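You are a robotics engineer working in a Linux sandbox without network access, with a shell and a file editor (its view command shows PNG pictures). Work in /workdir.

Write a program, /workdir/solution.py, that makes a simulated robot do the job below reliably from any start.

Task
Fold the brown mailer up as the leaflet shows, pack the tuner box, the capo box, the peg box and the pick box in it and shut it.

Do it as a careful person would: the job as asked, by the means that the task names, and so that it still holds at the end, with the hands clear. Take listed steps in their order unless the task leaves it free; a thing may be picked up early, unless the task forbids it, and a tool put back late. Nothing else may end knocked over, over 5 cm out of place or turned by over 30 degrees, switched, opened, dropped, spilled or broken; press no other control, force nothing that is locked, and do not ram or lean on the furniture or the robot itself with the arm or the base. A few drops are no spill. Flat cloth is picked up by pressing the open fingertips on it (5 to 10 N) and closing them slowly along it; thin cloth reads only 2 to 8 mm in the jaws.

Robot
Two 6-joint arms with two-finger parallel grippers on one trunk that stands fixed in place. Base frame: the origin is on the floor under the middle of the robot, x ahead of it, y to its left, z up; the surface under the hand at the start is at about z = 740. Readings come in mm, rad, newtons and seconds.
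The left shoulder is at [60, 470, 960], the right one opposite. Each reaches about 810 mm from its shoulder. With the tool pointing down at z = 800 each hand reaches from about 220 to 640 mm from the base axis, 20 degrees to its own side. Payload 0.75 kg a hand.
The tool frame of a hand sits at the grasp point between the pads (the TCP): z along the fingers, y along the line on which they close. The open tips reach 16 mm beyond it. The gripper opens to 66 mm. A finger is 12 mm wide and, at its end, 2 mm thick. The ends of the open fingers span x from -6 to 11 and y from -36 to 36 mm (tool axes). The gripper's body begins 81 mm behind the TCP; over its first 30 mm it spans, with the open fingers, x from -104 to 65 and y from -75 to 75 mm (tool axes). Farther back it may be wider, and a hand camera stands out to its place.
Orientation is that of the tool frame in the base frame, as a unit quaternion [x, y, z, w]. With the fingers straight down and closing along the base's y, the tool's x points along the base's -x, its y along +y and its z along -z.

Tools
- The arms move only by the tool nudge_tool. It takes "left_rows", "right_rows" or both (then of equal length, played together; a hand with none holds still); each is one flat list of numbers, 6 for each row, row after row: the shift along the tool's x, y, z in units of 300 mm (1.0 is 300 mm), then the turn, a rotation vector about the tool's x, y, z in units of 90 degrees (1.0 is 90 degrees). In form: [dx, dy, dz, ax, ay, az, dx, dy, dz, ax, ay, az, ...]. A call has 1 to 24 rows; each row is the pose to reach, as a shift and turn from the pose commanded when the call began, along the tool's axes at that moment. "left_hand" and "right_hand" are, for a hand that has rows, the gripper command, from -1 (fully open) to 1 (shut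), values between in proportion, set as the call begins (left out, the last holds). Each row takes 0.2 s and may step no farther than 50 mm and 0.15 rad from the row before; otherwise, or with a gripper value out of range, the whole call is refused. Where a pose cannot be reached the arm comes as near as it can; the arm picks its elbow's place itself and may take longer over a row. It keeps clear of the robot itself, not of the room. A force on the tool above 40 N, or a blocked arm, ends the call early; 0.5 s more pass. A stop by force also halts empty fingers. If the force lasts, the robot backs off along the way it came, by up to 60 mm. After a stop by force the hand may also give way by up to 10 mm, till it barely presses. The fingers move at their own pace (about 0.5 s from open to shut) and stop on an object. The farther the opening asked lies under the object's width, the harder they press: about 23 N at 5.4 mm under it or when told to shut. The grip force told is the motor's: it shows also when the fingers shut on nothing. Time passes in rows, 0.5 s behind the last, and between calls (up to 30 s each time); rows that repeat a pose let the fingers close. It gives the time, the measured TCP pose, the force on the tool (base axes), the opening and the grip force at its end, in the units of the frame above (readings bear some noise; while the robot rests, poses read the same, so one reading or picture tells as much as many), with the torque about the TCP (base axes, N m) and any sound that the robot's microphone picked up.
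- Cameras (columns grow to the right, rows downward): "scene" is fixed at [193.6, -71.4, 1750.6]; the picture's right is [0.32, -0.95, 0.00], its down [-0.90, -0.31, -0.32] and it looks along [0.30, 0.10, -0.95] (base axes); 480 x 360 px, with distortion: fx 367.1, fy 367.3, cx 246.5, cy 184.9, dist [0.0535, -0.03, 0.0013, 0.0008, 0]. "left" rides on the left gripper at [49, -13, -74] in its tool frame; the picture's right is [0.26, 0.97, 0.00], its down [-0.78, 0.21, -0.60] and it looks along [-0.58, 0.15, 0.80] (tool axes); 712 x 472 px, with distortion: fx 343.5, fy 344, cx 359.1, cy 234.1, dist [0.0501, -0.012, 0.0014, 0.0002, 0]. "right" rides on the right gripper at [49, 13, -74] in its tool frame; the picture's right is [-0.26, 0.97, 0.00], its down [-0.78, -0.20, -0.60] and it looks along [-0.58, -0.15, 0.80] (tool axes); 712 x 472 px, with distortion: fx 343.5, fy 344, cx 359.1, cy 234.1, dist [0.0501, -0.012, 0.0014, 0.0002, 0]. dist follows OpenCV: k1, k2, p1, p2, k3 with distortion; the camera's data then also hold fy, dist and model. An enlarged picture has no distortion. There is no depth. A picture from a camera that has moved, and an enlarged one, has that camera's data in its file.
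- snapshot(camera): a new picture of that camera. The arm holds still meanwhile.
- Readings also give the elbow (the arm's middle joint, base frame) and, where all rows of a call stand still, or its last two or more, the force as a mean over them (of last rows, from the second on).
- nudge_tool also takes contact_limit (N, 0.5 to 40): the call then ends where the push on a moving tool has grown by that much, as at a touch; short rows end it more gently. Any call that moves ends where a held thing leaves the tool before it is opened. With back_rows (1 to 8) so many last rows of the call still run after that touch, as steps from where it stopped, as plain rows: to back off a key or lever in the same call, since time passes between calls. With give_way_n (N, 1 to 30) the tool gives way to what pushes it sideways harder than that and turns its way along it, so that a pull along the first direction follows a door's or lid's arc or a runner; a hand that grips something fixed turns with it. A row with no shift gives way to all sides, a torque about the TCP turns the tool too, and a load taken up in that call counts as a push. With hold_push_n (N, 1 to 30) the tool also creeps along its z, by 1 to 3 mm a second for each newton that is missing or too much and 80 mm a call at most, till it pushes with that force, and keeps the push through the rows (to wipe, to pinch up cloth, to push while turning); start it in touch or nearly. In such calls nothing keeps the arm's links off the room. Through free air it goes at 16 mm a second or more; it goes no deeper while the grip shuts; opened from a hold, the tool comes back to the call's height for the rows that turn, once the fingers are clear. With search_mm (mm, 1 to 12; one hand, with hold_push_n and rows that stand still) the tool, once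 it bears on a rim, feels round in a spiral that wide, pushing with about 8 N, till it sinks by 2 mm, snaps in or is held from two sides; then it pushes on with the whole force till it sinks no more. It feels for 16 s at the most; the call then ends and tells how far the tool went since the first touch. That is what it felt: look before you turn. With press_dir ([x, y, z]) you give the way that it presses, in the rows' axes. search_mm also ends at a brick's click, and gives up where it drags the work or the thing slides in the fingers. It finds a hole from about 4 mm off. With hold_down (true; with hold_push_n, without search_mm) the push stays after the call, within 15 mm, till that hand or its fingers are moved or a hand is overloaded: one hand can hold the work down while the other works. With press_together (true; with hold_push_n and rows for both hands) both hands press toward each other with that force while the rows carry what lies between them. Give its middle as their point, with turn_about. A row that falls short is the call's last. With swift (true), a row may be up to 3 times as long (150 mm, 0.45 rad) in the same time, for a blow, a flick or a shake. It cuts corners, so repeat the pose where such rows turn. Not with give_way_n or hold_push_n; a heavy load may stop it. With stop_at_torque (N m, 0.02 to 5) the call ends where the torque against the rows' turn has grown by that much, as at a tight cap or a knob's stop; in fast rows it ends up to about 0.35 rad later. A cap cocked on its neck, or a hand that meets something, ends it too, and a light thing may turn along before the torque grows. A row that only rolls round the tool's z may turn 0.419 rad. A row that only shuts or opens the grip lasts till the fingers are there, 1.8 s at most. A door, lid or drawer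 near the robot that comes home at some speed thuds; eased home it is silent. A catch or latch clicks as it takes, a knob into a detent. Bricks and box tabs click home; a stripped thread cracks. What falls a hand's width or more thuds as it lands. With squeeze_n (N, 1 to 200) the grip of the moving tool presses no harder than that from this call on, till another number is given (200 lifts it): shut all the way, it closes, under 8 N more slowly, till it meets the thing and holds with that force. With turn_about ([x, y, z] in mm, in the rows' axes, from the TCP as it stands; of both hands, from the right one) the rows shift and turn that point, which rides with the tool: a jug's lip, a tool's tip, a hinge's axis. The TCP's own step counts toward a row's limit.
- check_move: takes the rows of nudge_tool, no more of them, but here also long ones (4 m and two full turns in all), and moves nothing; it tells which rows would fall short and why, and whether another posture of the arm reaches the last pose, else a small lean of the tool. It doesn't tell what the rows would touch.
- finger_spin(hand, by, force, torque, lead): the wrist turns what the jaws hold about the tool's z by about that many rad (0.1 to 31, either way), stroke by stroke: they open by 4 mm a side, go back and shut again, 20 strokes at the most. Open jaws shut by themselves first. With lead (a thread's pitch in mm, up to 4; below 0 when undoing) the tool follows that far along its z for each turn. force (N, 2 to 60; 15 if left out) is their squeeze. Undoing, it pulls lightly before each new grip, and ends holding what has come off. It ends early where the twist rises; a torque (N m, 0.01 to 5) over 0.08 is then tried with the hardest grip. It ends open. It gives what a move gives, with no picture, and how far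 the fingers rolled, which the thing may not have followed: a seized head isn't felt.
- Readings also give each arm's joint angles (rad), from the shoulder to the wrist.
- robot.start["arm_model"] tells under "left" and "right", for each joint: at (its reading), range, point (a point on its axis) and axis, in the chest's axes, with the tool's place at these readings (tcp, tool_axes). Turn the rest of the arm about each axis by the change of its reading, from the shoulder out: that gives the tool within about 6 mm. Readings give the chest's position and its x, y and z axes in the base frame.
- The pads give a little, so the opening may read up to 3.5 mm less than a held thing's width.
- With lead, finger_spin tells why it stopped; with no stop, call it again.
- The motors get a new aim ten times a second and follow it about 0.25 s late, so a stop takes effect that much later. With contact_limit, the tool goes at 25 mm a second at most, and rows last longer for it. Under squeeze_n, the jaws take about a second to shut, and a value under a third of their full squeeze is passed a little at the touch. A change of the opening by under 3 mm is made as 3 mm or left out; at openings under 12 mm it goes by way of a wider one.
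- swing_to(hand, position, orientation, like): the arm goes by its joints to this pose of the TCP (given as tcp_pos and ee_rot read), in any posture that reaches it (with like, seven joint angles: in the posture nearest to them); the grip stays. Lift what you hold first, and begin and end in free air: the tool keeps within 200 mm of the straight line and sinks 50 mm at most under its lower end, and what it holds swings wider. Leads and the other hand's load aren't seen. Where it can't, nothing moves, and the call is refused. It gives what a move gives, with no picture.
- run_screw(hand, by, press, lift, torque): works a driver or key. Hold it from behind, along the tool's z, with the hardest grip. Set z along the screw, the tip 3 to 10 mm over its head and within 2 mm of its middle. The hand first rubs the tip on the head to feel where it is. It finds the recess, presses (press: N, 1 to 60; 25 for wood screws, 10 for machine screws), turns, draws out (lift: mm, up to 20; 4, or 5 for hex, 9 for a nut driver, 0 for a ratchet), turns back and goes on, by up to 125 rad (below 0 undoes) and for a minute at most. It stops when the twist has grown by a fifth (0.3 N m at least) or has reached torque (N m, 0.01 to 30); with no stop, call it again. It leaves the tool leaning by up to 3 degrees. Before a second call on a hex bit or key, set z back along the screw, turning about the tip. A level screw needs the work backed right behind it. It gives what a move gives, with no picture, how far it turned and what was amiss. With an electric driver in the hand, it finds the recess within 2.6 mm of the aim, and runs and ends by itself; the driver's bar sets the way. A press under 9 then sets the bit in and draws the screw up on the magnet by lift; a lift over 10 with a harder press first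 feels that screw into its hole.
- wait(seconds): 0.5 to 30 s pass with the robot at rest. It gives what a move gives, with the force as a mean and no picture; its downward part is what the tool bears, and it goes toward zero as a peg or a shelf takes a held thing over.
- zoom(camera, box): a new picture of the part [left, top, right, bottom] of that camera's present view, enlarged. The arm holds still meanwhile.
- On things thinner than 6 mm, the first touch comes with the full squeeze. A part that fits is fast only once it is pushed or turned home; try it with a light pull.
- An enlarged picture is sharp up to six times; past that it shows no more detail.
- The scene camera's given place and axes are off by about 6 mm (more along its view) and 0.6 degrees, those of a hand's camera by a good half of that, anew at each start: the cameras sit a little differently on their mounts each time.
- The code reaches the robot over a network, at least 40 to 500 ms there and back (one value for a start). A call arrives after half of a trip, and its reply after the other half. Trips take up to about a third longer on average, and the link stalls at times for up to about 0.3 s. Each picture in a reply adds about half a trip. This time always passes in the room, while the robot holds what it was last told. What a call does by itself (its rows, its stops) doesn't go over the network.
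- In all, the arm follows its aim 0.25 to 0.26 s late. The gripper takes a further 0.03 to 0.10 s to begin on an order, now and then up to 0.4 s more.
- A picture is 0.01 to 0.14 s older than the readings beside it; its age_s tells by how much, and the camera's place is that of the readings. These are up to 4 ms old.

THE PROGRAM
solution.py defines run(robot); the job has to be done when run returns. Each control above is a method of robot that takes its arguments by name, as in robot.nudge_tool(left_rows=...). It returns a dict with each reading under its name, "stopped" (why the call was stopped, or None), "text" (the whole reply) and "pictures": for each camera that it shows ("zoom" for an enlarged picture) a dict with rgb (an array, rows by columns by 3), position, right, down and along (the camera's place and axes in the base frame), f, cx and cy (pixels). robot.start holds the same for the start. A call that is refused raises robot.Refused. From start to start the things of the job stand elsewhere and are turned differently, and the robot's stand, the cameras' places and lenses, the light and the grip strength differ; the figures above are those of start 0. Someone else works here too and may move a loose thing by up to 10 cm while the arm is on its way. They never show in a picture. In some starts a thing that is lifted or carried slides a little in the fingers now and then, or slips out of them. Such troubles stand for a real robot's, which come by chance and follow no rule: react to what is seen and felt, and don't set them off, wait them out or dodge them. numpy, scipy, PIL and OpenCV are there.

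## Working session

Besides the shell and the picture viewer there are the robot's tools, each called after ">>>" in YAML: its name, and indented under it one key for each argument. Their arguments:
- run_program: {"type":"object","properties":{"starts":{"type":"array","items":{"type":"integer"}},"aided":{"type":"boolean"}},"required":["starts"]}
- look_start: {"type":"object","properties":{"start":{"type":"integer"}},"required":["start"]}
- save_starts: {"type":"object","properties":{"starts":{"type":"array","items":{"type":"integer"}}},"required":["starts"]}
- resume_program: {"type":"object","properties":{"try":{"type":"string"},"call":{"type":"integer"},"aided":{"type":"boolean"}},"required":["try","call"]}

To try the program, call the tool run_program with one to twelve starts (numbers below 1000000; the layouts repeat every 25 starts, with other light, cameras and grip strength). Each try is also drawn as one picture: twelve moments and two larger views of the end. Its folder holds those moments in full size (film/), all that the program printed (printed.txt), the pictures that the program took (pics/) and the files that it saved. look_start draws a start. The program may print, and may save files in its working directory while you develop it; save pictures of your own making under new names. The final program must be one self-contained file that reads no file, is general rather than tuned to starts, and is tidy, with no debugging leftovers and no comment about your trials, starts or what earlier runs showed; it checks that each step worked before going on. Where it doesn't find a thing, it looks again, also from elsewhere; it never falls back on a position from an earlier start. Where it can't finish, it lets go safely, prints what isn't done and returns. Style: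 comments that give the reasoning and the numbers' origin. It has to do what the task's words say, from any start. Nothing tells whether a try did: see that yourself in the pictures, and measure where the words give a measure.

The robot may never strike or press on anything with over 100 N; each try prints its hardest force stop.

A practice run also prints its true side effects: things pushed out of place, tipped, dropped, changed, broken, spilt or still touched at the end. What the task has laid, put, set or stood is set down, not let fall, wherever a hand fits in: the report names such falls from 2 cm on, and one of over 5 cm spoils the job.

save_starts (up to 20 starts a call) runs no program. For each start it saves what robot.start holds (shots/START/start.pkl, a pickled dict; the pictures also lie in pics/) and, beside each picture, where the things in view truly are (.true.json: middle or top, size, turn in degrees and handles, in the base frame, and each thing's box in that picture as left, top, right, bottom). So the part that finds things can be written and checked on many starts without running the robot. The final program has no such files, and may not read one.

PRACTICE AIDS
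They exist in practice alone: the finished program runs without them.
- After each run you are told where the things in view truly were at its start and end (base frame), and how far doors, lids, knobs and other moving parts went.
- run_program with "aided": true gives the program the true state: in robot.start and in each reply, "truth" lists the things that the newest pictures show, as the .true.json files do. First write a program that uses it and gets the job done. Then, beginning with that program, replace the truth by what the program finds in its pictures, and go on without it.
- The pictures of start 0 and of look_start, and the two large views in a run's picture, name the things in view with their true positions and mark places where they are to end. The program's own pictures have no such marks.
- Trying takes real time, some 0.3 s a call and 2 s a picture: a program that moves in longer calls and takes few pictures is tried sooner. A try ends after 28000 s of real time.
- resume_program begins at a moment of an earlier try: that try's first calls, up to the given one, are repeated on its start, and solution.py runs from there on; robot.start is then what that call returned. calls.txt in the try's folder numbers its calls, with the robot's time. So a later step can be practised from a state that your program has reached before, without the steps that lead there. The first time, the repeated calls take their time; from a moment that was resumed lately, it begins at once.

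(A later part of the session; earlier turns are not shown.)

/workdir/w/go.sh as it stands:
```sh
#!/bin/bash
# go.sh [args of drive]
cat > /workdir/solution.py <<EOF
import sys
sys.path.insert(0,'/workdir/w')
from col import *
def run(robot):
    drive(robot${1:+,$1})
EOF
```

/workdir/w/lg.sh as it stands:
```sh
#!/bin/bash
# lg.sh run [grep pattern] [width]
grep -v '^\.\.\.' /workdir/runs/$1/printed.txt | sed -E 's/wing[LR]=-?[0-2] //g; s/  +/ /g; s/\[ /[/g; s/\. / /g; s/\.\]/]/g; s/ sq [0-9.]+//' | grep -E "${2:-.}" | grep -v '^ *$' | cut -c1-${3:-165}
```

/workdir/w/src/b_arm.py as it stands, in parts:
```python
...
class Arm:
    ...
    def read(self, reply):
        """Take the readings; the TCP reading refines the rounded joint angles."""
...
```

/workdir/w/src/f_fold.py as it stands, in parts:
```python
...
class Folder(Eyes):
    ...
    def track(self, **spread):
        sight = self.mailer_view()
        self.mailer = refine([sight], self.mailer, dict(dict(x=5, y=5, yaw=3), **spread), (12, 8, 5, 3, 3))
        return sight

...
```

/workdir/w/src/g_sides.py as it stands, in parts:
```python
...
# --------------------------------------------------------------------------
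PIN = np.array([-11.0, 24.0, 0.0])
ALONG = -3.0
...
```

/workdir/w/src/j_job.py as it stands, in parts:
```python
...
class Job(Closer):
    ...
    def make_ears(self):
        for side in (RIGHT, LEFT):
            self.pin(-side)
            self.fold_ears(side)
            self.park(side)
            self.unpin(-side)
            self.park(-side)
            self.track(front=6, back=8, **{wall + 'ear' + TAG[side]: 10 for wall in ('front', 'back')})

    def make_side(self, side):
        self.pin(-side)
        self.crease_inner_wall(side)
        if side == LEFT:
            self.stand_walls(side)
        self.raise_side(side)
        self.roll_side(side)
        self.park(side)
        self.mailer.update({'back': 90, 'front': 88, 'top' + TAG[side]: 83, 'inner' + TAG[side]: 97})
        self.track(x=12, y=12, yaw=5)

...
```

>>> resume_program:
  try: "075_start0"
  call: 207
  aided: true

```text
start 0: the program ran to its end; ended at 867 s after 126 calls; force stops 0; side effects: none; picture: runs/076_start0/film.png
truly, at the start (base frame, mm): brown mailer middle [350.0, 24.0, 741.0], turned -76.0 degrees; tuner box middle [464.0, 289.0, 750.0], turned -63.0 degrees; brown mailer inside top [354.0, 25.0, 743.0], turned -76.0 degrees; capo box middle [688.0, 256.0, 749.0], turned -87.0 degrees; peg box middle [553.0, -230.0, 750.0], turned -60.0 degrees; pick box middle [440.0, -233.0, 749.0], turned -106.0 degrees; brown mailer right front ear middle [298.0, -107.0, 741.0], turned to -0.0 degrees (shut 90.0, open 0.0); brown mailer right wall top middle [388.0, -125.0, 741.0], turned to 0.0 degrees (shut 90.0, open 0.0); brown mailer right outer wall middle [380.0, -94.0, 741.0], turned to -0.0 degrees (shut 90.0, open 0.0); brown mailer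 right inner wall middle [396.0, -155.0, 741.0], turned to 0.0 degrees (shut 90.0, open 0.0); brown mailer left outer wall middle [320.0, 142.0, 741.0], turned to -0.0 degrees (shut 90.0, open 0.0); brown mailer left wall top middle [312.0, 173.0, 741.0], turned to 0.0 degrees (shut 90.0, open 0.0); brown mailer right back ear middle [458.0, -66.0, 741.0], turned to 0.0 degrees (shut 90.0, open 0.0); brown mailer left inner wall middle [304.0, 203.0, 741.0], turned to 0.0 degrees (shut 90.0, open 0.0); brown mailer front wall middle [269.0, 3.0, 741.0], turned to 0.0 degrees (shut 90.0, open 0.0); brown mailer left back ear middle [402.0, 155.0, 741.0], turned to 0.0 degrees (shut 90.0, open 0.0)
truly, at the end (base frame, mm): brown mailer middle [386.0, 11.0, 741.0], turned -90.0 degrees; tuner box middle [395.0, 410.0, 750.0], turned -89.0 degrees; brown mailer inside top [390.0, 11.0, 743.0], turned -90.0 degrees; capo box middle [497.0, 410.0, 749.0], turned -89.0 degrees; peg box middle [503.0, -402.0, 750.0], turned -90.0 degrees; pick box middle [404.0, -403.0, 749.0], turned -90.0 degrees; brown mailer left lid wing middle [443.0, 114.0, 853.0], turned to 1.2 degrees (shut 90.0, open 0.0); brown mailer right lid wing middle [445.0, -92.0, 853.0], turned to 0.1 degrees (shut 90.0, open 0.0); brown mailer left wall top middle [386.0, 101.0, 799.0], turned to 82.2 degrees (shut 90.0, open 0.0); brown mailer left front ear middle [354.0, 101.0, 769.0], turned to 89.5 degrees (shut 90.0, open 0.0); brown mailer right wall top middle [387.0, -80.0, 799.0], turned to 82.2 degrees (shut 90.0, open 0.0); brown mailer left outer wall middle [386.0, 104.0, 770.0], turned to 89.5 degrees (shut 90.0, open 0.0); brown mailer left inner wall middle [386.0, 97.0, 771.0], turned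 to 97.0 degrees (shut 90.0, open 0.0); brown mailer right front ear middle [355.0, -80.0, 769.0], turned to 89.5 degrees (shut 90.0, open 0.0); brown mailer left back ear middle [417.0, 101.0, 769.0], turned to 89.5 degrees (shut 90.0, open 0.0); brown mailer right outer wall middle [387.0, -83.0, 770.0], turned to 89.5 degrees (shut 90.0, open 0.0)
truly, parts that move: brown mailer right front ear turns from 90 (shut) to 0 (open) degrees: -0 at the start, -13.9 to 148.2 on the way, 89.5 at the end; brown mailer right wall top turns from 90 (shut) to 0 (open) degrees: 0 at the start, -1.9 to 98.4 on the way, 82.2 at the end; brown mailer right outer wall turns from 90 (shut) to 0 (open) degrees: -0 at the start, -0.1 to 90.4 on the way, 89.5 at the end; brown mailer right inner wall turns from 90 (shut) to 0 (open) degrees: 0 at the start, -0.1 to 107.3 on the way, 97 at the end; brown mailer left outer wall turns from 90 (shut) to 0 (open) degrees: -0 at the start, -0.1 to 90.4 on the way, 89.5 at the end; brown mailer left wall top turns from 90 (shut) to 0 (open) degrees: 0 at the start, -1.8 to 96.4 on the way, 82.2 at the end; brown mailer right back ear turns from 90 (shut) to 0 (open) degrees: 0 at the start, -9.7 to 146.1 on the way, 89.5 at the end; brown mailer left inner wall turns from 90 (shut) to 0 (open) degrees: 0 at the start, 0 to 105.5 on the way, 97 at the end
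lick
327 pressed r tip [ -4.9 -88.8   6.9] lag [ 1.9 -0.3  2.1] F [ 1. -2. 26.] w 8.7 sq 20.5 back=89 bER=90 front=89 fER=90 inL=97 inR=98 outR=90 topR=82 @385,11,1
329 opened r tip [ -4.3 -89.2   7.1] lag [1.3 0.1 2.9] F [ 2.  3. -2.] w 20.4 sq 0.1 back=89 bER=90 front=89 fER=90 inL=97 inR=97 outR=90 topR=82 @386,11,0
330 off r tip [ -4.3 -90.5  82.2] lag [1.3 1.4 2.8] F [-1. -1. -3.] w 20.4 sq 0.0 back=89 bER=90 front=89 fER=90 inR=97 outR=90 topR=82 @386,11,0
333 TRACK x=387.6 y=6.6 yaw=0.6 front=88 back=90 frontearR=82 backearR=94 frontearL=82 backearL=84 outerL=90 topL=83 innerL=97 outerR=90 topR=83 innerR=97 agree 293 0.41 | TRUE bEL=90 fEL=90 fER=90 inL=97 outL=90 outR=90 topL=82 topR=82 wingL=1 @386,11,0
== mark make_right call 333
## make_right 150s bEL=90 fEL=90 fER=90 inL=97 outL=90 outR=90 topL=82 topR=82 wingL=1 @386,11,0



                                                                                                                                                                                                                                                                                                                                                                                                                                                                                                                                                                                                                                                                                                                                                                                                                                                                                                                                                                                                                                                                                                                                                                                                                                                                                                                                                                                                                                                                                                                                                            
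make_left@275 make_right@333
back=89 bEL=90 bER=90 flap=0 front=89 fEL=90 fER=90 inL=97 inR=97 lid=0 outL=90 outR=90 topL=82 topR=82 wingL=1 wingR=0
```

```bash
cd /workdir; cp -r w/src w/bak/076; w/lg.sh 076_start0 '^[0-9]+ (roll|pinch|low|shut) [lr]|click|!!' 300 | sed -E 's/(wing.|lid|flap)=-?[0-9]+ //g; s/ F \[[^]]*\]//; s/[bf]E[LR]=(89|90) //g' | cut -c1-150 | grep -v 'out.=[5-7]'
```

```text
250 roll l tip [-5.6 75.3 100.5] lag [2.6 2.7 -0.6] w 57.8 back=85 bER=86 front=85 fER=87 inL=20 outL=90 topL=8 @392,27,1
251 roll l tip [-5 63 92.8] lag [2 0.7 1 ] w 57.9 back=85 bER=86 front=85 fER=87 inL=31 outL=90 topL=16 @392,26,1
252 roll l tip [-5.1 55.6 84.2] lag [2.1 -1.4 1 ] w 57.9 back=85 bER=86 front=85 fER=87 inL=33 outL=90 topL=29 @392,26,1
253 roll l tip [-5 49.3 70.4] lag [2 -2.7 1.8] w 57.9 back=85 bER=86 front=85 fER=87 inL=34 outL=90 topL=48 @392,26,1
254 pinch l tip [-4.6 46.5 55.9] lag [1.6 -3.3 2.9] w 55.0 back=85 bER=86 front=85 fER=87 inL=33 outL=90 topL=68 @392,26,1
255 pinch l tip [-4.6 48.4 41.5] lag [1.6 -4.4 2.2] w 52.2 back=85 bER=86 front=85 fER=87 inL=33 outL=90 topL=86 @392,26,1
256 pinch l tip [-3.1 54.8 26.7] lag [0.1 -4 1.3] w 42.1 back=85 bER=86 front=85 fER=87 inL=44 outL=88 topL=95 @392,26,1
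260 pinch l tip [-0.7 69.2 18.1] lag [-2.3 -6.8 1.2] w 30.8 back=86 front=86 fER=87 inL=57 outL=89 topL=96 @393,32,0
261 low l tip [-2.5 77.1 11.3] lag [-0.5 -1.8 -2.3] w 36.3 back=86 front=86 fER=87 inL=54 outL=89 topL=96 @391,27,1
 !! call 262 STOP stopped in row 4 (left hand): the held thing left the tool; the commanded pose is now the measured one
265 low l tip [-2.3 78.2 10.5] lag [-0.7 2.6 -1.5] w 23.6 back=86 front=86 fER=87 inL=75 outL=89 topL=89 @390,22,0
266 low l tip [-3.3 81.3 10.7] lag [0.3 3.5 -1.7] w 18.4 back=86 front=86 fER=87 inL=90 outL=89 topL=78 @390,23,0
268 shut l tip [-3.4 87 10.6] lag [0.4 2.1 -0.6] w 8.5 back=86 front=86 fER=86 inL=105 outL=90 topL=75 @389,23,0 z747 tilt3
 !! call 269 heard: click, click
309 roll r tip [-5 -128.1 97.4] lag [2 -5.8 -1.6] w 57.9 back=88 front=88 inL=97 inR=15 outL=90 topL=82 topR=4 @390,8,0
310 roll r tip [-5.5 -98.1 103.5] lag [2.5 -5.2 -1.2] w 57.9 back=88 front=88 inL=97 inR=16 outL=90 topL=82 topR=5 @390,8,0
311 roll r tip [-4.7 -75.5 99.4] lag [1.7 -2.5 0.5] w 57.8 front=88 inL=97 inR=20 outL=90 outR=90 topL=82 topR=9 @390,8,0
312 roll r tip [-4.7 -65.5 92.5] lag [1.7 1.8 1.3] w 57.8 front=88 inL=97 inR=28 outL=90 outR=90 topL=82 topR=18 @390,8,0
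313 roll r tip [-4.6 -56.8 82.3] lag [1.6 2.6 3 ] w 57.9 front=88 inL=97 inR=29 outL=90 outR=90 topR=34 @390,8,0
314 roll r tip [-4.1 -49.8 68.2] lag [1.1 3.2 4.1] w 57.9 front=88 inL=97 inR=28 outL=90 outR=90 topL=82 topR=55 @390,8,0
315 pinch r tip [-4 -46.9 55.3] lag [1 3.6 3.5] w 55.0 front=88 inL=97 inR=27 outL=90 outR=90 topL=82 topR=73 @390,8,0
316 pinch r tip [-4.3 -49.6 38.5] lag [1.3 5.6 5.2] w 52.2 front=88 inL=97 inR=26 outL=90 outR=88 topL=82 topR=95 @390,8,0
317 pinch r tip [-2.5 -55.4 25.9] lag [-0.5 4.6 2.1] w 42.1 front=88 inL=97 inR=40 outL=90 outR=88 topL=82 topR=98 @390,8,0
321 pinch r tip [-1.2 -69.6 16.7] lag [-1.8 7.2 2.7] w 30.8 back=88 front=88 inL=97 inR=55 outR=89 topR=98 @389,4,1
322 low r tip [-1.7 -77.8 10.7] lag [-1.3 2.5 -1.7] w 36.3 back=88 front=88 inL=97 inR=52 outR=89 topR=98 @389,9,0
323 low r tip [-2.4 -78.8 10.2] lag [-0.6 -2 -1.2] w 26.1 back=88 front=88 inL=97 inR=62 outR=89 topR=98 @387,13,1
324 low r tip [-2.5 -82.4 10.5] lag [-0.5 -2.4 -1.5] w 19.3 back=88 front=88 inL=97 inR=87 outR=89 topR=81 @387,12,1
326 shut r tip [-3.3 -88 10.4] lag [0.3 -1.1 -0.4] w 8.4 back=88 front=88 inL=97 inR=107 outR=90 topR=73 @387,12,1 z748 tilt4
 !! call 327 heard: click, click
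```

```bash
cd /workdir; sed -i 's/^PIN = np.array(\[-11.0, 24.0, 0.0\])/PIN = np.array([-11.0, 31.0, 0.0])/' w/src/g_sides.py; python - <<'E'
p='/workdir/w/src/j_job.py'; s=open(p).read()
s=s.replace("self.track(front=6, back=8, **{wall + 'ear' + TAG[side]: 10 for wall in ('front', 'back')})","self.track(front=6, back=8)")
s=s.replace("""        self.mailer.update({'back': 90, 'front': 88, 'top' + TAG[side]: 83, 'inner' + TAG[side]: 97})""","""        self.mailer.update({'back': 89, 'front': 88, 'top' + TAG[side]: 83, 'inner' + TAG[side]: 97,
                            'frontear' + TAG[side]: 90, 'backear' + TAG[side]: 90})""")
open(p,'w').write(s)
E
w/go.sh
```

```text
(no output)
```

>>> run_program:
  starts: [1,3,5,7]
  aided: true

```text
start 1: the program ran to its end; ended at 1148 s after 429 calls; force stops 0; side effects: none; picture: runs/077_start1/film.png
truly, at the start (base frame, mm): brown mailer middle [323.0, -29.0, 741.0], turned -101.0 degrees; tuner box middle [378.0, 284.0, 750.0], turned -118.0 degrees; brown mailer inside top [327.0, -30.0, 743.0], turned -101.0 degrees; capo box middle [513.0, 248.0, 749.0], turned -106.0 degrees; peg box middle [564.0, -276.0, 750.0], turned -86.0 degrees; pick box middle [352.0, -281.0, 749.0], turned -80.0 degrees; brown mailer left inner wall middle [360.0, 152.0, 741.0], turned to 0.0 degrees (shut 90.0, open 0.0); brown mailer left wall top middle [354.0, 122.0, 741.0], turned to 0.0 degrees (shut 90.0, open 0.0); brown mailer left outer wall middle [347.0, 90.0, 741.0], turned to -0.0 degrees (shut 90.0, open 0.0); brown mailer left back ear middle [427.0, 66.0, 741.0], turned to 0.0 degrees (shut 90.0, open 0.0); brown mailer left front ear middle [265.0, 99.0, 741.0], turned to -0.0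 degrees (shut 90.0, open 0.0); brown mailer left lid wing middle [508.0, 38.0, 741.0], turned to 0.0 degrees (shut 90.0, open 0.0); brown mailer right outer wall middle [299.0, -149.0, 741.0], turned to -0.0 degrees (shut 90.0, open 0.0); brown mailer right wall top middle [292.0, -180.0, 741.0], turned to 0.0 degrees (shut 90.0, open 0.0); brown mailer right inner wall middle [286.0, -211.0, 741.0], turned to 0.0 degrees (shut 90.0, open 0.0); brown mailer right back ear middle [381.0, -158.0, 741.0], turned to 0.0 degrees (shut 90.0, open 0.0)
truly, at the end (base frame, mm): brown mailer middle [446.0, -1.0, 741.0], turned -86.0 degrees; tuner box middle [431.0, 20.0, 753.0], turned -87.0 degrees; capo box middle [476.0, 41.0, 752.0], turned -94.0 degrees; peg box middle [472.0, -27.0, 753.0], turned -87.0 degrees; pick box middle [434.0, -47.0, 752.0], turned -83.0 degrees; brown mailer left lid wing middle [443.0, 82.0, 827.0], turned to 86.7 degrees (shut 90.0, open 0.0); brown mailer right lid wing middle [454.0, -84.0, 827.0], turned to 86.7 degrees (shut 90.0, open 0.0); brown mailer left wall top middle [440.0, 89.0, 799.0], turned to 82.2 degrees (shut 90.0, open 0.0); brown mailer right wall top middle [451.0, -91.0, 799.0], turned to 83.4 degrees (shut 90.0, open 0.0); brown mailer left front ear middle [409.0, 87.0, 769.0], turned to 89.5 degrees (shut 90.0, open 0.0); brown mailer left outer wall middle [440.0, 92.0, 770.0], turned to 89.5 degrees (shut 90.0, open 0.0); brown mailer right outer wall middle [451.0, -94.0, 770.0], turned to 89.5 degrees (shut 90.0, open 0.0); brown mailer left inner wall middle [440.0, 85.0, 771.0], turned to 97.0 degrees (shut 90.0, open 0.0); brown mailer right inner wall middle [451.0, -87.0, 771.0], turned to 95.8 degrees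 (shut 90.0, open 0.0); brown mailer tuck flap middle [406.0, -4.0, 882.0], turned to 46.9 degrees (shut 90.0, open 0.0); brown mailer right back ear middle [482.0, -89.0, 768.0], turned to 89.5 degrees (shut 90.0, open 0.0)
truly, parts that move: brown mailer left inner wall turns from 90 (shut) to 0 (open) degrees: 0 at the start, 0 to 107.2 on the way, 97 at the end; brown mailer left wall top turns from 90 (shut) to 0 (open) degrees: 0 at the start, -0.4 to 91.9 on the way, 82.2 at the end; brown mailer left outer wall turns from 90 (shut) to 0 (open) degrees: -0 at the start, -0.2 to 90.7 on the way, 89.5 at the end; brown mailer left back ear turns from 90 (shut) to 0 (open) degrees: 0 at the start, -9.6 to 147.2 on the way, 89.5 at the end; brown mailer left front ear turns from 90 (shut) to 0 (open) degrees: -0 at the start, -26.2 to 149.2 on the way, 89.5 at the end; brown mailer left lid wing turns from 90 (shut) to 0 (open) degrees: 0 at the start, 0 to 90.9 on the way, 86.7 at the end; brown mailer right outer wall turns from 90 (shut) to 0 (open) degrees: -0 at the start, -0.3 to 90.4 on the way, 89.5 at the end; brown mailer right wall top turns from 90 (shut) to 0 (open) degrees: 0 at the start, -0.7 to 98.3 on the way, 83.4 at the end
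~~~~~~~~~~~~~~^^
  File "/workdir/w/src/j_job.py", line 85, in shut
    self.tuck_flap()
    ~~~~~~~~~~~~~~^^
  File "/workdir/w/src/i_lid.py", line 116, in tuck_flap
    self.swing({RIGHT: plant, LEFT: [straddle(lid, flap, 28, up=60), *fold, *entry]}, jaws={RIGHT: SHUT, LEFT: width})
    ~~~~~~~~~~^^^^^^^^^^^^^^^^^^^^^^^^^^^^^^^^^^^^^^^^^^^^^^^^^^^^^^^^^^^^^^^^^^^^^^^^^^^^^^^^^^^^^^^^^^^^^^^^^^^^^^^^
  File "/workdir/w/src/b_arm.py", line 300, in swing
    raise Trouble('the %s hand cannot work at %s' % (HAND[side], np.round(ways[side][0][0])))
a_geom.Trouble: the right hand cannot work at [ 530. -115.  807.]



                                                                                                                                                                                                                                                                                                                                                                                                                                                                                                                                                                                                                                                                                                                                                                                                                                                                                                                                                                                                                                                                                                                                                                                                                                                                                                                                                                                                                                                                                                                                                            
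get_ready@45 clear_table@93 place_blank@102 fold_front@133 make_back@164 place_for_sides@170 make_ears@208 make_left@273 make_right@331 pack@392 place_for_lid@403 make_flap@417 make_wings@429 FAILED shut: the right hand cannot work at [ 530. -115.  807.]
back=89 bEL=90 bER=90 flap=47 front=89 fEL=90 fER=90 inL=97 inR=96 lid=1 outL=90 outR=90 topL=82 topR=83 wingL=87 wingR=87

start 3: the program ran to its end; ended at 1167 s after 426 calls; force stops 0; side effects: none; picture: runs/077_start3/film.png
truly, at the start (base frame, mm): brown mailer middle [337.0, -20.0, 741.0], turned -103.0 degrees; tuner box middle [488.0, 322.0, 750.0], turned -114.0 degrees; brown mailer inside top [341.0, -21.0, 743.0], turned -103.0 degrees; capo box middle [504.0, 158.0, 749.0], turned -70.0 degrees; peg box middle [606.0, -334.0, 750.0], turned -95.0 degrees; pick box middle [427.0, -270.0, 749.0], turned -104.0 degrees; brown mailer left outer wall middle [364.0, 99.0, 741.0], turned to -0.0 degrees (shut 90.0, open 0.0); brown mailer left wall top middle [371.0, 130.0, 741.0], turned to 0.0 degrees (shut 90.0, open 0.0); brown mailer left front ear middle [282.0, 110.0, 741.0], turned to -0.0 degrees (shut 90.0, open 0.0); brown mailer left inner wall middle [378.0, 161.0, 741.0], turned to 0.0 degrees (shut 90.0, open 0.0); brown mailer left back ear middle [443.0, 73.0, 741.0], turned to 0.0 degrees (shut 90.0, open 0.0); brown mailer right inner wall middle [297.0, -201.0, 741.0], turned to 0.0 degrees (shut 90.0, open 0.0); brown mailer right wall top middle [304.0, -170.0, 741.0], turned to 0.0 degrees (shut 90.0, open 0.0); brown mailer front wall middle [256.0, -2.0, 741.0], turned to 0.0 degrees (shut 90.0, open 0.0); brown mailer right back ear middle [393.0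, -150.0, 741.0], turned to 0.0 degrees (shut 90.0, open 0.0); brown mailer right outer wall middle [311.0, -139.0, 741.0], turned to -0.0 degrees (shut 90.0, open 0.0)
truly, at the end (base frame, mm): brown mailer middle [444.0, -5.0, 741.0], turned -90.0 degrees; tuner box middle [432.0, 17.0, 753.0], turned -90.0 degrees; capo box middle [472.0, 36.0, 752.0], turned -101.0 degrees; peg box middle [468.0, -29.0, 753.0], turned -89.0 degrees; pick box middle [432.0, -48.0, 752.0], turned -86.0 degrees; brown mailer left lid wing middle [454.0, 80.0, 836.0], turned to 83.5 degrees (shut 90.0, open 0.0); brown mailer right lid wing middle [453.0, -90.0, 836.0], turned to 81.5 degrees (shut 90.0, open 0.0); brown mailer left wall top middle [445.0, 85.0, 799.0], turned to 80.8 degrees (shut 90.0, open 0.0); brown mailer right wall top middle [444.0, -95.0, 799.0], turned to 83.5 degrees (shut 90.0, open 0.0); brown mailer left front ear middle [413.0, 85.0, 769.0], turned to 89.5 degrees (shut 90.0, open 0.0); brown mailer right front ear middle [413.0, -95.0, 769.0], turned to 89.5 degrees (shut 90.0, open 0.0); brown mailer left outer wall middle [445.0, 89.0, 770.0], turned to 89.6 degrees (shut 90.0, open 0.0); brown mailer right outer wall middle [444.0, -98.0, 770.0], turned to 89.5 degrees (shut 90.0, open 0.0); brown mailer left inner wall middle [445.0, 82.0, 772.0], turned to 98.4 degrees (shut 90.0, open 0.0); brown mailer right inner wall middle [444.0, -91.0, 771.0], turned to 95.8 degrees (shut 90.0, open 0.0); brown mailer tuck flap middle [421.0, -5.0, 897.0], turned to 49.0 degrees (shut 90.0, open 0.0)
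truly, parts that move: brown mailer left outer wall turns from 90 (shut) to 0 (open) degrees: -0 at the start, -0.2 to 90.5 on the way, 89.6 at the end; brown mailer left wall top turns from 90 (shut) to 0 (open) degrees: 0 at the start, -0.6 to 97.6 on the way, 80.8 at the end; brown mailer left front ear turns from 90 (shut) to 0 (open) degrees: -0 at the start, -26.6 to 150.1 on the way, 89.5 at the end; brown mailer left inner wall turns from 90 (shut) to 0 (open) degrees: 0 at the start, 0 to 109.7 on the way, 98.4 at the end; brown mailer left back ear turns from 90 (shut) to 0 (open) degrees: 0 at the start, -9.3 to 150.5 on the way, 89.5 at the end; brown mailer right inner wall turns from 90 (shut) to 0 (open) degrees: 0 at the start, -0.1 to 103.2 on the way, 95.8 at the end; brown mailer right wall top turns from 90 (shut) to 0 (open) degrees: 0 at the start, -0.6 to 98.8 on the way, 83.5 at the end; brown mailer front wall turns from 90 (shut) to 0 (open) degrees: 0 at the start, 0 to 145.8 on the way, 89.4 at the end
~~~~~~~~~~~~~^^
  File "/workdir/w/src/j_job.py", line 85, in shut
    self.tuck_flap()
    ~~~~~~~~~~~~~~^^
  File "/workdir/w/src/i_lid.py", line 116, in tuck_flap
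    self.swing({RIGHT: plant, LEFT: [straddle(lid, flap, 28, up=60), *fold, *entry]}, jaws={RIGHT: SHUT, LEFT: width})
    ~~~~~~~~~~^^^^^^^^^^^^^^^^^^^^^^^^^^^^^^^^^^^^^^^^^^^^^^^^^^^^^^^^^^^^^^^^^^^^^^^^^^^^^^^^^^^^^^^^^^^^^^^^^^^^^^^^
  File "/workdir/w/src/b_arm.py", line 300, in swing
    raise Trouble('the %s hand cannot work at %s' % (HAND[side], np.round(ways[side][0][0])))
a_geom.Trouble: the right hand cannot work at [ 526. -121.  807.]



                                                                                                                                                                                                                                                                                                                                                                                                                                                                                                                                                                                                                                                                                                                                                                                                                                                                                                                                                                                                                                                                                                                                                                                                                                                                                                                                                                                                                                                                                                                                                            
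get_ready@45 clear_table@92 place_blank@101 fold_front@132 make_back@163 place_for_sides@169 make_ears@207 make_left@272 make_right@330 pack@391 place_for_lid@402 make_flap@414 make_wings@426 FAILED shut: the right hand cannot work at [ 526. -121.  807.]
back=89 bEL=90 bER=90 flap=49 front=89 fEL=90 fER=90 inL=98 inR=96 lid=-1 outL=90 outR=90 topL=81 topR=84 wingL=84 wingR=82

start 5: the program ran to its end; ended at 1203 s after 430 calls; force stops 0; side effects: none; picture: runs/077_start5/film.png
truly, at the start (base frame, mm): brown mailer middle [339.0, 17.0, 741.0], turned -106.0 degrees; tuner box middle [325.0, 284.0, 750.0], turned -77.0 degrees; brown mailer inside top [342.0, 16.0, 743.0], turned -106.0 degrees; capo box middle [405.0, 312.0, 749.0], turned -125.0 degrees; peg box middle [497.0, -269.0, 750.0], turned -112.0 degrees; pick box middle [374.0, -226.0, 749.0], turned -68.0 degrees; brown mailer right wall top middle [295.0, -131.0, 741.0], turned to 0.0 degrees (shut 90.0, open 0.0); brown mailer right outer wall middle [304.0, -100.0, 741.0], turned to -0.0 degrees (shut 90.0, open 0.0); brown mailer right inner wall middle [286.0, -161.0, 741.0], turned to 0.0 degrees (shut 90.0, open 0.0); brown mailer right back ear middle [385.0, -116.0, 741.0], turned to 0.0 degrees (shut 90.0, open 0.0); brown mailer right front ear middle [227.0, -69.0, 741.0], turned to -0.0 degrees (shut 90.0, open 0.0); brown mailer right lid wing middle [470.0, -129.0, 741.0], turned to 0.0 degrees (shut 90.0, open 0.0); brown mailer left front ear middle [292.0, 150.0, 741.0], turned to -0.0 degrees (shut 90.0, open 0.0); brown mailer back wall middle [419.0, -7.0, 741.0], turned to -0.0 degrees (shut 90.0, open 0.0); brown mailer left outer wall middle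 [373.0, 134.0, 741.0], turned to -0.0 degrees (shut 90.0, open 0.0); brown mailer left wall top middle [382.0, 164.0, 741.0], turned to 0.0 degrees (shut 90.0, open 0.0)
truly, at the end (base frame, mm): brown mailer middle [446.0, 0.0, 741.0], turned -92.0 degrees; tuner box middle [429.0, 27.0, 753.0], turned -92.0 degrees; capo box middle [478.0, 41.0, 752.0], turned -102.0 degrees; peg box middle [470.0, -23.0, 753.0], turned -91.0 degrees; pick box middle [429.0, -39.0, 752.0], turned -89.0 degrees; brown mailer right wall top middle [442.0, -90.0, 799.0], turned to 82.8 degrees (shut 90.0, open 0.0); brown mailer left wall top middle [450.0, 91.0, 799.0], turned to 81.1 degrees (shut 90.0, open 0.0); brown mailer left front ear middle [418.0, 92.0, 769.0], turned to 89.5 degrees (shut 90.0, open 0.0); brown mailer right front ear middle [411.0, -88.0, 769.0], turned to 89.5 degrees (shut 90.0, open 0.0); brown mailer right outer wall middle [442.0, -93.0, 770.0], turned to 89.6 degrees (shut 90.0, open 0.0); brown mailer left outer wall middle [450.0, 94.0, 770.0], turned to 89.6 degrees (shut 90.0, open 0.0); brown mailer right inner wall middle [443.0, -86.0, 771.0], turned to 96.4 degrees (shut 90.0, open 0.0); brown mailer right lid wing middle [443.0, -82.0, 776.0], turned to 88.9 degrees (shut 90.0, open 0.0); brown mailer left inner wall middle [450.0, 87.0, 772.0], turned to 98.1 degrees (shut 90.0, open 0.0); brown mailer left lid wing middle [449.0, 83.0, 776.0], turned to 88.9 degrees (shut 90.0, open 0.0); brown mailer right back ear middle [473.0, -91.0, 768.0], turned to 89.5 degrees (shut 90.0, open 0.0)
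truly, parts that move: brown mailer right wall top turns from 90 (shut) to 0 (open) degrees: 0 at the start, -1.4 to 98.9 on the way, 82.8 at the end; brown mailer right outer wall turns from 90 (shut) to 0 (open) degrees: -0 at the start, -0.4 to 90.4 on the way, 89.6 at the end; brown mailer right inner wall turns from 90 (shut) to 0 (open) degrees: 0 at the start, -0.1 to 108 on the way, 96.4 at the end; brown mailer right back ear turns from 90 (shut) to 0 (open) degrees: 0 at the start, -25.4 to 147.4 on the way, 89.5 at the end; brown mailer right front ear turns from 90 (shut) to 0 (open) degrees: -0 at the start, -48.6 to 146.8 on the way, 89.5 at the end; brown mailer right lid wing turns from 90 (shut) to 0 (open) degrees: 0 at the start, -7.9 to 89.9 on the way, 88.9 at the end; brown mailer left front ear turns from 90 (shut) to 0 (open) degrees: -0 at the start, -48.6 to 149.8 on the way, 89.5 at the end; brown mailer back wall turns from 90 (shut) to 0 (open) degrees: -0 at the start, -0.1 to 146.8 on the way, 91.3 at the end
R=90 flap=90 front=89 fER=90 inR=96 lid=90 outR=90 topR=83 wingR=89 @446,0,-2
427 off l tip [-34.8 -57.8 123.1] lag [ 0.2 -2.1  5.2] F [-5.  5. -3.] w 44.9 sq 0.0 back=91 bER=90 flap=90 front=89 fER=90 inR=96 lid=90 outR=90 topR=83 wingR=89 @446,0,-2
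430 TRACK x=445.6 y=1.4 yaw=-2.4 front=88 back=89 frontearR=90 backearR=90 frontearL=90 backearL=90 outerL=90 topL=83 innerL=97 outerR=90 topR=83 innerR=97 flap=89 lid=90 wingL=88 wingR=88 agree 244 0.59 | TRUE fEL=90 fER=90 inL=98 inR=96 outL=90 outR=90 topL=81 topR=83 wingL=89 wingR=89 @446,0,-2
== mark shut call 430
## shut 35s fEL=90 fER=90 inL=98 inR=96 outL=90 outR=90 topL=81 topR=83 wingL=89 wingR=89 @446,0,-2



                                                                                                                                                                                                                                                                                                                                                                                                                                                                                                                                                                                                                                                                                                                                                                                                                                                                                                                                                                                                                                                                                                                                                                                                                                                                                                                                                                                                                                                                                                                                                            
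get_ready@45 clear_table@85 place_blank@94 fold_front@125 make_back@156 place_for_sides@162 make_ears@200 make_left@265 make_right@323 pack@384 place_for_lid@395 make_flap@407 make_wings@419 shut@430
back=91 bEL=90 bER=90 flap=90 front=89 fEL=90 fER=90 inL=98 inR=96 lid=90 outL=90 outR=90 topL=81 topR=83 wingL=89 wingR=89

start 7: the program ran to its end; ended at 1262 s after 475 calls; force stops 0; side effects: none; picture: runs/077_start7/film.png
truly, at the start (base frame, mm): brown mailer middle [355.0, -96.0, 741.0], turned -55.0 degrees; tuner box middle [465.0, 288.0, 750.0], turned -78.0 degrees; brown mailer inside top [359.0, -93.0, 743.0], turned -55.0 degrees; capo box middle [502.0, 169.0, 749.0], turned -88.0 degrees; peg box middle [635.0, -235.0, 750.0], turned -85.0 degrees; pick box middle [425.0, -340.0, 749.0], turned -114.0 degrees; brown mailer left back ear middle [358.0, 46.0, 741.0], turned to 0.0 degrees (shut 90.0, open 0.0); brown mailer right outer wall middle [425.0, -195.0, 741.0], turned to -0.0 degrees (shut 90.0, open 0.0); brown mailer right front ear middle [353.0, -237.0, 741.0], turned to -0.0 degrees (shut 90.0, open 0.0); brown mailer right wall top middle [444.0, -222.0, 741.0], turned to 0.0 degrees (shut 90.0, open 0.0); brown mailer left wall top middle [267.0, 30.0, 741.0], turned to 0.0 degrees (shut 90.0, open 0.0); brown mailer left inner wall middle [249.0, 56.0, 741.0], turned to 0.0 degrees (shut 90.0, open 0.0); brown mailer left lid wing middle [433.0, 85.0, 741.0], turned to 0.0 degrees (shut 90.0, open 0.0); brown mailer left outer wall middle [285.0, 4.0, 741.0], turned to -0.0 degrees (shut 90.0, open 0.0); brown mailer front wall middle [287.0, -144.0, 741.0], turned to 0.0 degrees (shut 90.0, open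 0.0); brown mailer right inner wall middle [462.0, -247.0, 741.0], turned to 0.0 degrees (shut 90.0, open 0.0)
truly, at the end (base frame, mm): brown mailer middle [478.0, 9.0, 741.0], turned -96.0 degrees; tuner box middle [464.0, 35.0, 753.0], turned -96.0 degrees; brown mailer inside top [482.0, 8.0, 743.0], turned -96.0 degrees; capo box middle [515.0, 47.0, 752.0], turned -107.0 degrees; peg box middle [504.0, -19.0, 753.0], turned -95.0 degrees; pick box middle [461.0, -30.0, 752.0], turned -92.0 degrees; brown mailer right lid wing middle [494.0, -89.0, 847.0], turned to 50.7 degrees (shut 90.0, open 0.0); brown mailer left lid wing middle [514.0, 101.0, 847.0], turned to 49.8 degrees (shut 90.0, open 0.0); brown mailer right wall top middle [469.0, -81.0, 799.0], turned to 81.5 degrees (shut 90.0, open 0.0); brown mailer left front ear middle [457.0, 102.0, 769.0], turned to 89.5 degrees (shut 90.0, open 0.0); brown mailer left wall top middle [488.0, 98.0, 799.0], turned to 80.4 degrees (shut 90.0, open 0.0); brown mailer right front ear middle [437.0, -78.0, 769.0], turned to 89.5 degrees (shut 90.0, open 0.0); brown mailer right outer wall middle [468.0, -84.0, 770.0], turned to 89.6 degrees (shut 90.0, open 0.0); brown mailer left outer wall middle [488.0, 102.0, 770.0], turned to 89.6 degrees (shut 90.0, open 0.0); brown mailer right inner wall middle [469.0, -77.0, 772.0], turned to 97.7 degrees (shut 90.0, open 0.0); brown mailer left inner wall middle [487.0, 94.0, 772.0], turned to 98.7 degrees (shut 90.0, open 0.0)
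truly, parts that move: brown mailer left back ear turns from 90 (shut) to 0 (open) degrees: 0 at the start, -9.8 to 148.1 on the way, 89.5 at the end; brown mailer right outer wall turns from 90 (shut) to 0 (open) degrees: -0 at the start, -0.2 to 90.4 on the way, 89.6 at the end; brown mailer right front ear turns from 90 (shut) to 0 (open) degrees: -0 at the start, -46.9 to 147.4 on the way, 89.5 at the end; brown mailer right wall top turns from 90 (shut) to 0 (open) degrees: 0 at the start, -0.7 to 98.3 on the way, 81.5 at the end; brown mailer left wall top turns from 90 (shut) to 0 (open) degrees: 0 at the start, -1.4 to 91.9 on the way, 80.4 at the end; brown mailer left inner wall turns from 90 (shut) to 0 (open) degrees: 0 at the start, -0.1 to 110.7 on the way, 98.7 at the end; brown mailer left lid wing turns from 90 (shut) to 0 (open) degrees: 0 at the start, -0.5 to 89.2 on the way, 49.8 at the end; brown mailer left outer wall turns from 90 (shut) to 0 (open) degrees: -0 at the start, -0.1 to 90.6 on the way, 89.6 at the end
=90 fER=90 inR=98 lid=18 outR=90 topR=82 wingR=51 @455,11,-7 z745 tilt4
472 off l tip [-36.2 -60.7 125. ] lag [1.6 0.8 3.3] F [-4.  4. -3.] w 45.4 sq 0.1 back=89 bER=90 flap=70 front=89 fER=90 inR=98 lid=18 outR=90 topL=80 topR=82 wingR=51 @478,9,-6
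475 TRACK x=465.8 y=3.7 yaw=-6.5 front=88 back=89 frontearR=90 backearR=90 frontearL=90 backearL=90 outerL=90 topL=83 innerL=97 outerR=90 topR=83 innerR=97 flap=89 lid=90 wingL=88 wingR=88 agree 256 0.16 | TRUE fEL=90 fER=90 inL=99 inR=98 outL=90 outR=90 topL=80 topR=82 wingL=50 wingR=51 @478,9,-6
== mark shut call 475
## shut 34s fEL=90 fER=90 inL=99 inR=98 outL=90 outR=90 topL=80 topR=82 wingL=50 wingR=51 @478,9,-6



                                                                                                                                                                                                                                                                                                                                                                                                                                                                                                                                                                                                                                                                                                                                                                                                                                                                                                                                                                                                                                                                                                                                                                                                                                                                                                                                                                                                                                                                                                                                                            
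get_ready@45 clear_table@85 place_blank@102 fold_front@133 make_back@164 place_for_sides@170 make_ears@208 make_left@286 make_right@347 pack@429 place_for_lid@440 make_flap@452 make_wings@464 shut@475
back=89 bEL=90 bER=90 flap=70 front=89 fEL=90 fER=90 inL=99 inR=98 lid=18 outL=90 outR=90 topL=80 topR=82 wingL=50 wingR=51
```

```bash
cd /workdir; for s in 1 3 5 7; do echo == $s; w/lg.sh 077_start$s '!!|TRACK|^##' 400 | sed -E 's/[a-z]+ear[LR]=[0-9]+ //g; s/(outer|top|inner)[LR]=(90|83|97) //g; s/[bf]E[LR]=(89|90) //g; s/out[LR]=90 //g; s/the commanded pose.*//' | grep -v '^## \(get\|clear\|place\|make_[ebfwlr]\|shut\)' | cut -c1-170; done
```

```text
== 1
## fold_front 91s front=89 fEL=-12 fER=-12 @342,61,-8
164 TRACK x=342.3 y=60.5 yaw=1.4 front=85 back=86 agree 379 0.62 | TRUE bEL=-10 fEL=-12 @347,60,1
170 TRACK x=394.7 y=8.0 yaw=-0.1 front=85 back=83 agree 386 0.63 | TRUE bEL=-10 fEL=-12 fER=-12 @400,7,0
189 TRACK x=395.1 y=7.0 yaw=-0.1 front=77 back=77 agree 348 0.82 | TRUE fEL=-12 fER=87 @400,6,0
208 TRACK x=395.2 y=7.3 yaw=-0.1 front=72 back=75 agree 373 0.83 | TRUE fEL=79 fER=87 @400,6,0
 !! call 267 heard: click, click
273 TRACK x=390.4 y=23.0 yaw=-0.8 front=88 back=89 agree 354 0.45 | TRUE fER=86 inL=97 topL=82 @394,22,-1
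 !! call 325 heard: click, click
331 TRACK x=386.2 y=6.2 yaw=-0.6 front=88 back=89 agree 293 0.68 | TRUE inL=97 topL=82 @391,6,-1
## pack 157s inL=97 topL=82 @391,6,-1
393 TRACK x=386.1 y=6.4 yaw=-0.6 front=88 back=89 agree 293 0.68 | TRUE inL=97 topL=82 @391,6,-1
403 TRACK x=442.5 y=-2.0 yaw=0.3 front=88 back=89 agree 292 0.69 | TRUE inL=97 inR=96 topL=82 @447,-2,0
 !! call 404 left hand out of reach, approached as far as the arm can: row 16 (row 16: the arm can't take that pose from this posture; short by 5.0 mm and 0.017 rad)
417 TRACK x=443.0 y=-2.1 yaw=-0.3 front=88 back=89 flap=64 lid=2 agree 311 0.54 | TRUE inL=97 inR=96 topL=82 @448,-3,-1
429 TRACK x=440.9 y=-0.8 yaw=3.7 front=88 back=89 flap=64 lid=44 wingL=88 wingR=88 agree 263 0.43 | TRUE inL=97 inR=96 topL=82 wingL=87 wingR=87 @446,-1,4
== 3
## fold_front 94s front=90 fEL=-12 fER=-12 @343,59,-9
163 TRACK x=342.0 y=55.6 yaw=2.5 front=85 back=86 agree 385 0.66 | TRUE bEL=-9 fEL=-12 @341,52,2
169 TRACK x=396.5 y=5.1 yaw=0.1 front=85 back=82 agree 388 0.69 | TRUE fEL=-12 fER=-12 @396,1,0
188 TRACK x=396.3 y=4.8 yaw=0.0 front=76 back=77 agree 343 0.80 | TRUE fEL=-12 fER=88 @396,1,0
207 TRACK x=397.3 y=5.8 yaw=-0.0 front=69 back=76 agree 382 0.81 | TRUE fEL=87 fER=88 @397,2,0
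 !! call 267 heard: click, click
272 TRACK x=392.8 y=21.1 yaw=-0.7 front=88 back=89 agree 364 0.58 | TRUE fER=87 inL=100 topL=80 @392,17,-1
 !! call 324 heard: click, click
330 TRACK x=389.2 y=7.5 yaw=0.1 front=88 back=89 agree 282 0.60 | TRUE inL=99 topL=80 topR=82 @388,4,0
## pack 159s inL=99 topL=80 topR=82 @389,4,0
392 TRACK x=389.5 y=8.0 yaw=0.0 front=88 back=89 agree 282 0.53 | TRUE inL=99 topL=80 topR=82 @389,4,0
402 TRACK x=443.6 y=-1.4 yaw=-0.2 front=88 back=89 agree 280 0.63 | TRUE inL=98 inR=96 topL=81 @443,-5,-1
414 TRACK x=443.6 y=-1.3 yaw=-1.1 front=88 back=89 flap=47 agree 304 0.57 | TRUE inL=98 inR=96 topL=81 @443,-5,-1
426 TRACK x=445.0 y=-1.9 yaw=0.0 front=88 back=89 flap=47 lid=40 wingL=88 wingR=88 agree 267 0.37 | TRUE inL=98 inR=96 topL=81 topR=84 wingL=84 wingR=82 @444,-5,0
== 5
## fold_front 92s front=90 fEL=-25 fER=-25 @350,62,-9
156 TRACK x=346.7 y=59.5 yaw=1.7 front=85 back=85 agree 340 0.82 | TRUE bEL=-11 fEL=-23 lid=-1 @348,59,2
162 TRACK x=394.5 y=7.8 yaw=0.4 front=85 back=82 agree 312 0.84 | TRUE bEL=-11 fEL=-23 fER=-24 @395,7,0
181 TRACK x=394.8 y=7.5 yaw=0.4 front=75 back=75 agree 358 0.84 | TRUE fEL=-23 fER=74 @396,7,0
200 TRACK x=394.9 y=7.8 yaw=0.4 front=77 back=74 agree 374 0.87 | TRUE fEL=73 fER=74 @396,7,0
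 !! call 259 heard: click, click
265 TRACK x=389.9 y=25.6 yaw=0.0 front=88 back=89 agree 311 0.64 | TRUE fER=74 inL=98 topL=81 @390,25,0
 !! call 317 heard: click, click
323 TRACK x=385.8 y=6.8 yaw=0.2 front=88 back=89 agree 282 0.76 | TRUE inL=98 topL=81 topR=82 @386,6,0
## pack 162s inL=98 topL=81 topR=82 @386,6,0
385 TRACK x=386.0 y=6.8 yaw=0.2 front=88 back=89 agree 282 0.77 | TRUE inL=98 topL=81 topR=82 @386,6,0
395 TRACK x=443.2 y=0.5 yaw=0.0 front=88 back=89 agree 289 0.79 | TRUE inL=98 inR=97 topL=81 topR=82 @444,0,0
407 TRACK x=444.7 y=-0.4 yaw=-0.7 front=88 back=89 flap=46 lid=2 agree 312 0.72 | TRUE inL=98 inR=97 topL=81 topR=82 @445,-1,-1
419 TRACK x=445.9 y=0.7 yaw=-2.2 front=88 back=89 flap=41 lid=38 wingL=88 wingR=88 agree 260 0.54 | TRUE inL=98 inR=97 topL=81 wingL=86 wingR=86 @446,0,-2
430 TRACK x=445.6 y=1.4 yaw=-2.4 front=88 back=89 flap=89 lid=90 wingL=88 wingR=88 agree 244 0.59 | TRUE inL=98 inR=96 topL=81 wingL=89 wingR=89 @446,0,-2
== 7
## fold_front 90s front=90 fEL=-24 fER=-24 @347,71,-5
164 TRACK x=346.9 y=59.8 yaw=1.9 front=85 back=85 agree 359 0.83 | TRUE bEL=-10 fEL=-21 @346,65,3
170 TRACK x=396.1 y=7.7 yaw=-0.2 front=85 back=81 agree 336 0.83 | TRUE bEL=-10 fEL=-21 fER=-22 @395,14,1
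189 TRACK x=396.0 y=7.8 yaw=-0.2 front=75 back=75 agree 355 0.81 | TRUE fEL=-21 fER=74 @395,13,1
208 TRACK x=395.9 y=7.8 yaw=-0.2 front=75 back=74 agree 371 0.84 | TRUE fEL=75 fER=74 @395,13,1
 !! call 264 STOP stopped in row 4 (left hand): the held thing left the tool; 
 !! call 280 heard: click, click
286 TRACK x=396.4 y=24.9 yaw=-0.7 front=88 back=89 agree 350 0.54 | TRUE fER=74 inL=99 topL=80 @395,31,0
 !! call 334 STOP stopped in row 4 (right hand): the held thing left the tool; 
 !! call 341 heard: click, click
347 TRACK x=389.7 y=10.4 yaw=0.2 front=88 back=89 agree 287 0.68 | TRUE inL=99 topL=80 topR=81 @388,16,1
## pack 202s inL=99 topL=80 topR=81 @389,15,1
430 TRACK x=390.7 y=9.7 yaw=0.1 front=88 back=89 agree 287 0.71 | TRUE inL=99 topL=80 topR=81 @389,15,1
440 TRACK x=443.6 y=1.1 yaw=0.8 front=88 back=89 agree 289 0.75 | TRUE inL=99 inR=98 topL=80 topR=81 @443,7,1
452 TRACK x=444.0 y=1.1 yaw=-0.0 front=88 back=89 flap=53 lid=1 agree 308 0.64 | TRUE inL=99 inR=98 topL=80 topR=81 @443,7,1
464 TRACK x=441.8 y=1.0 yaw=-0.9 front=88 back=89 flap=44 lid=33 wingL=88 wingR=88 agree 351 0.44 | TRUE inL=99 inR=98 topL=80 topR=81 wingL=81 wingR=81 @441,7,0
475 TRACK x=465.8 y=3.7 yaw=-6.5 front=88 back=89 flap=89 lid=90 wingL=88 wingR=88 agree 256 0.16 | TRUE inL=99 inR=98 topL=80 topR=82 wingL=50 wingR=51 @478,9,-6
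```

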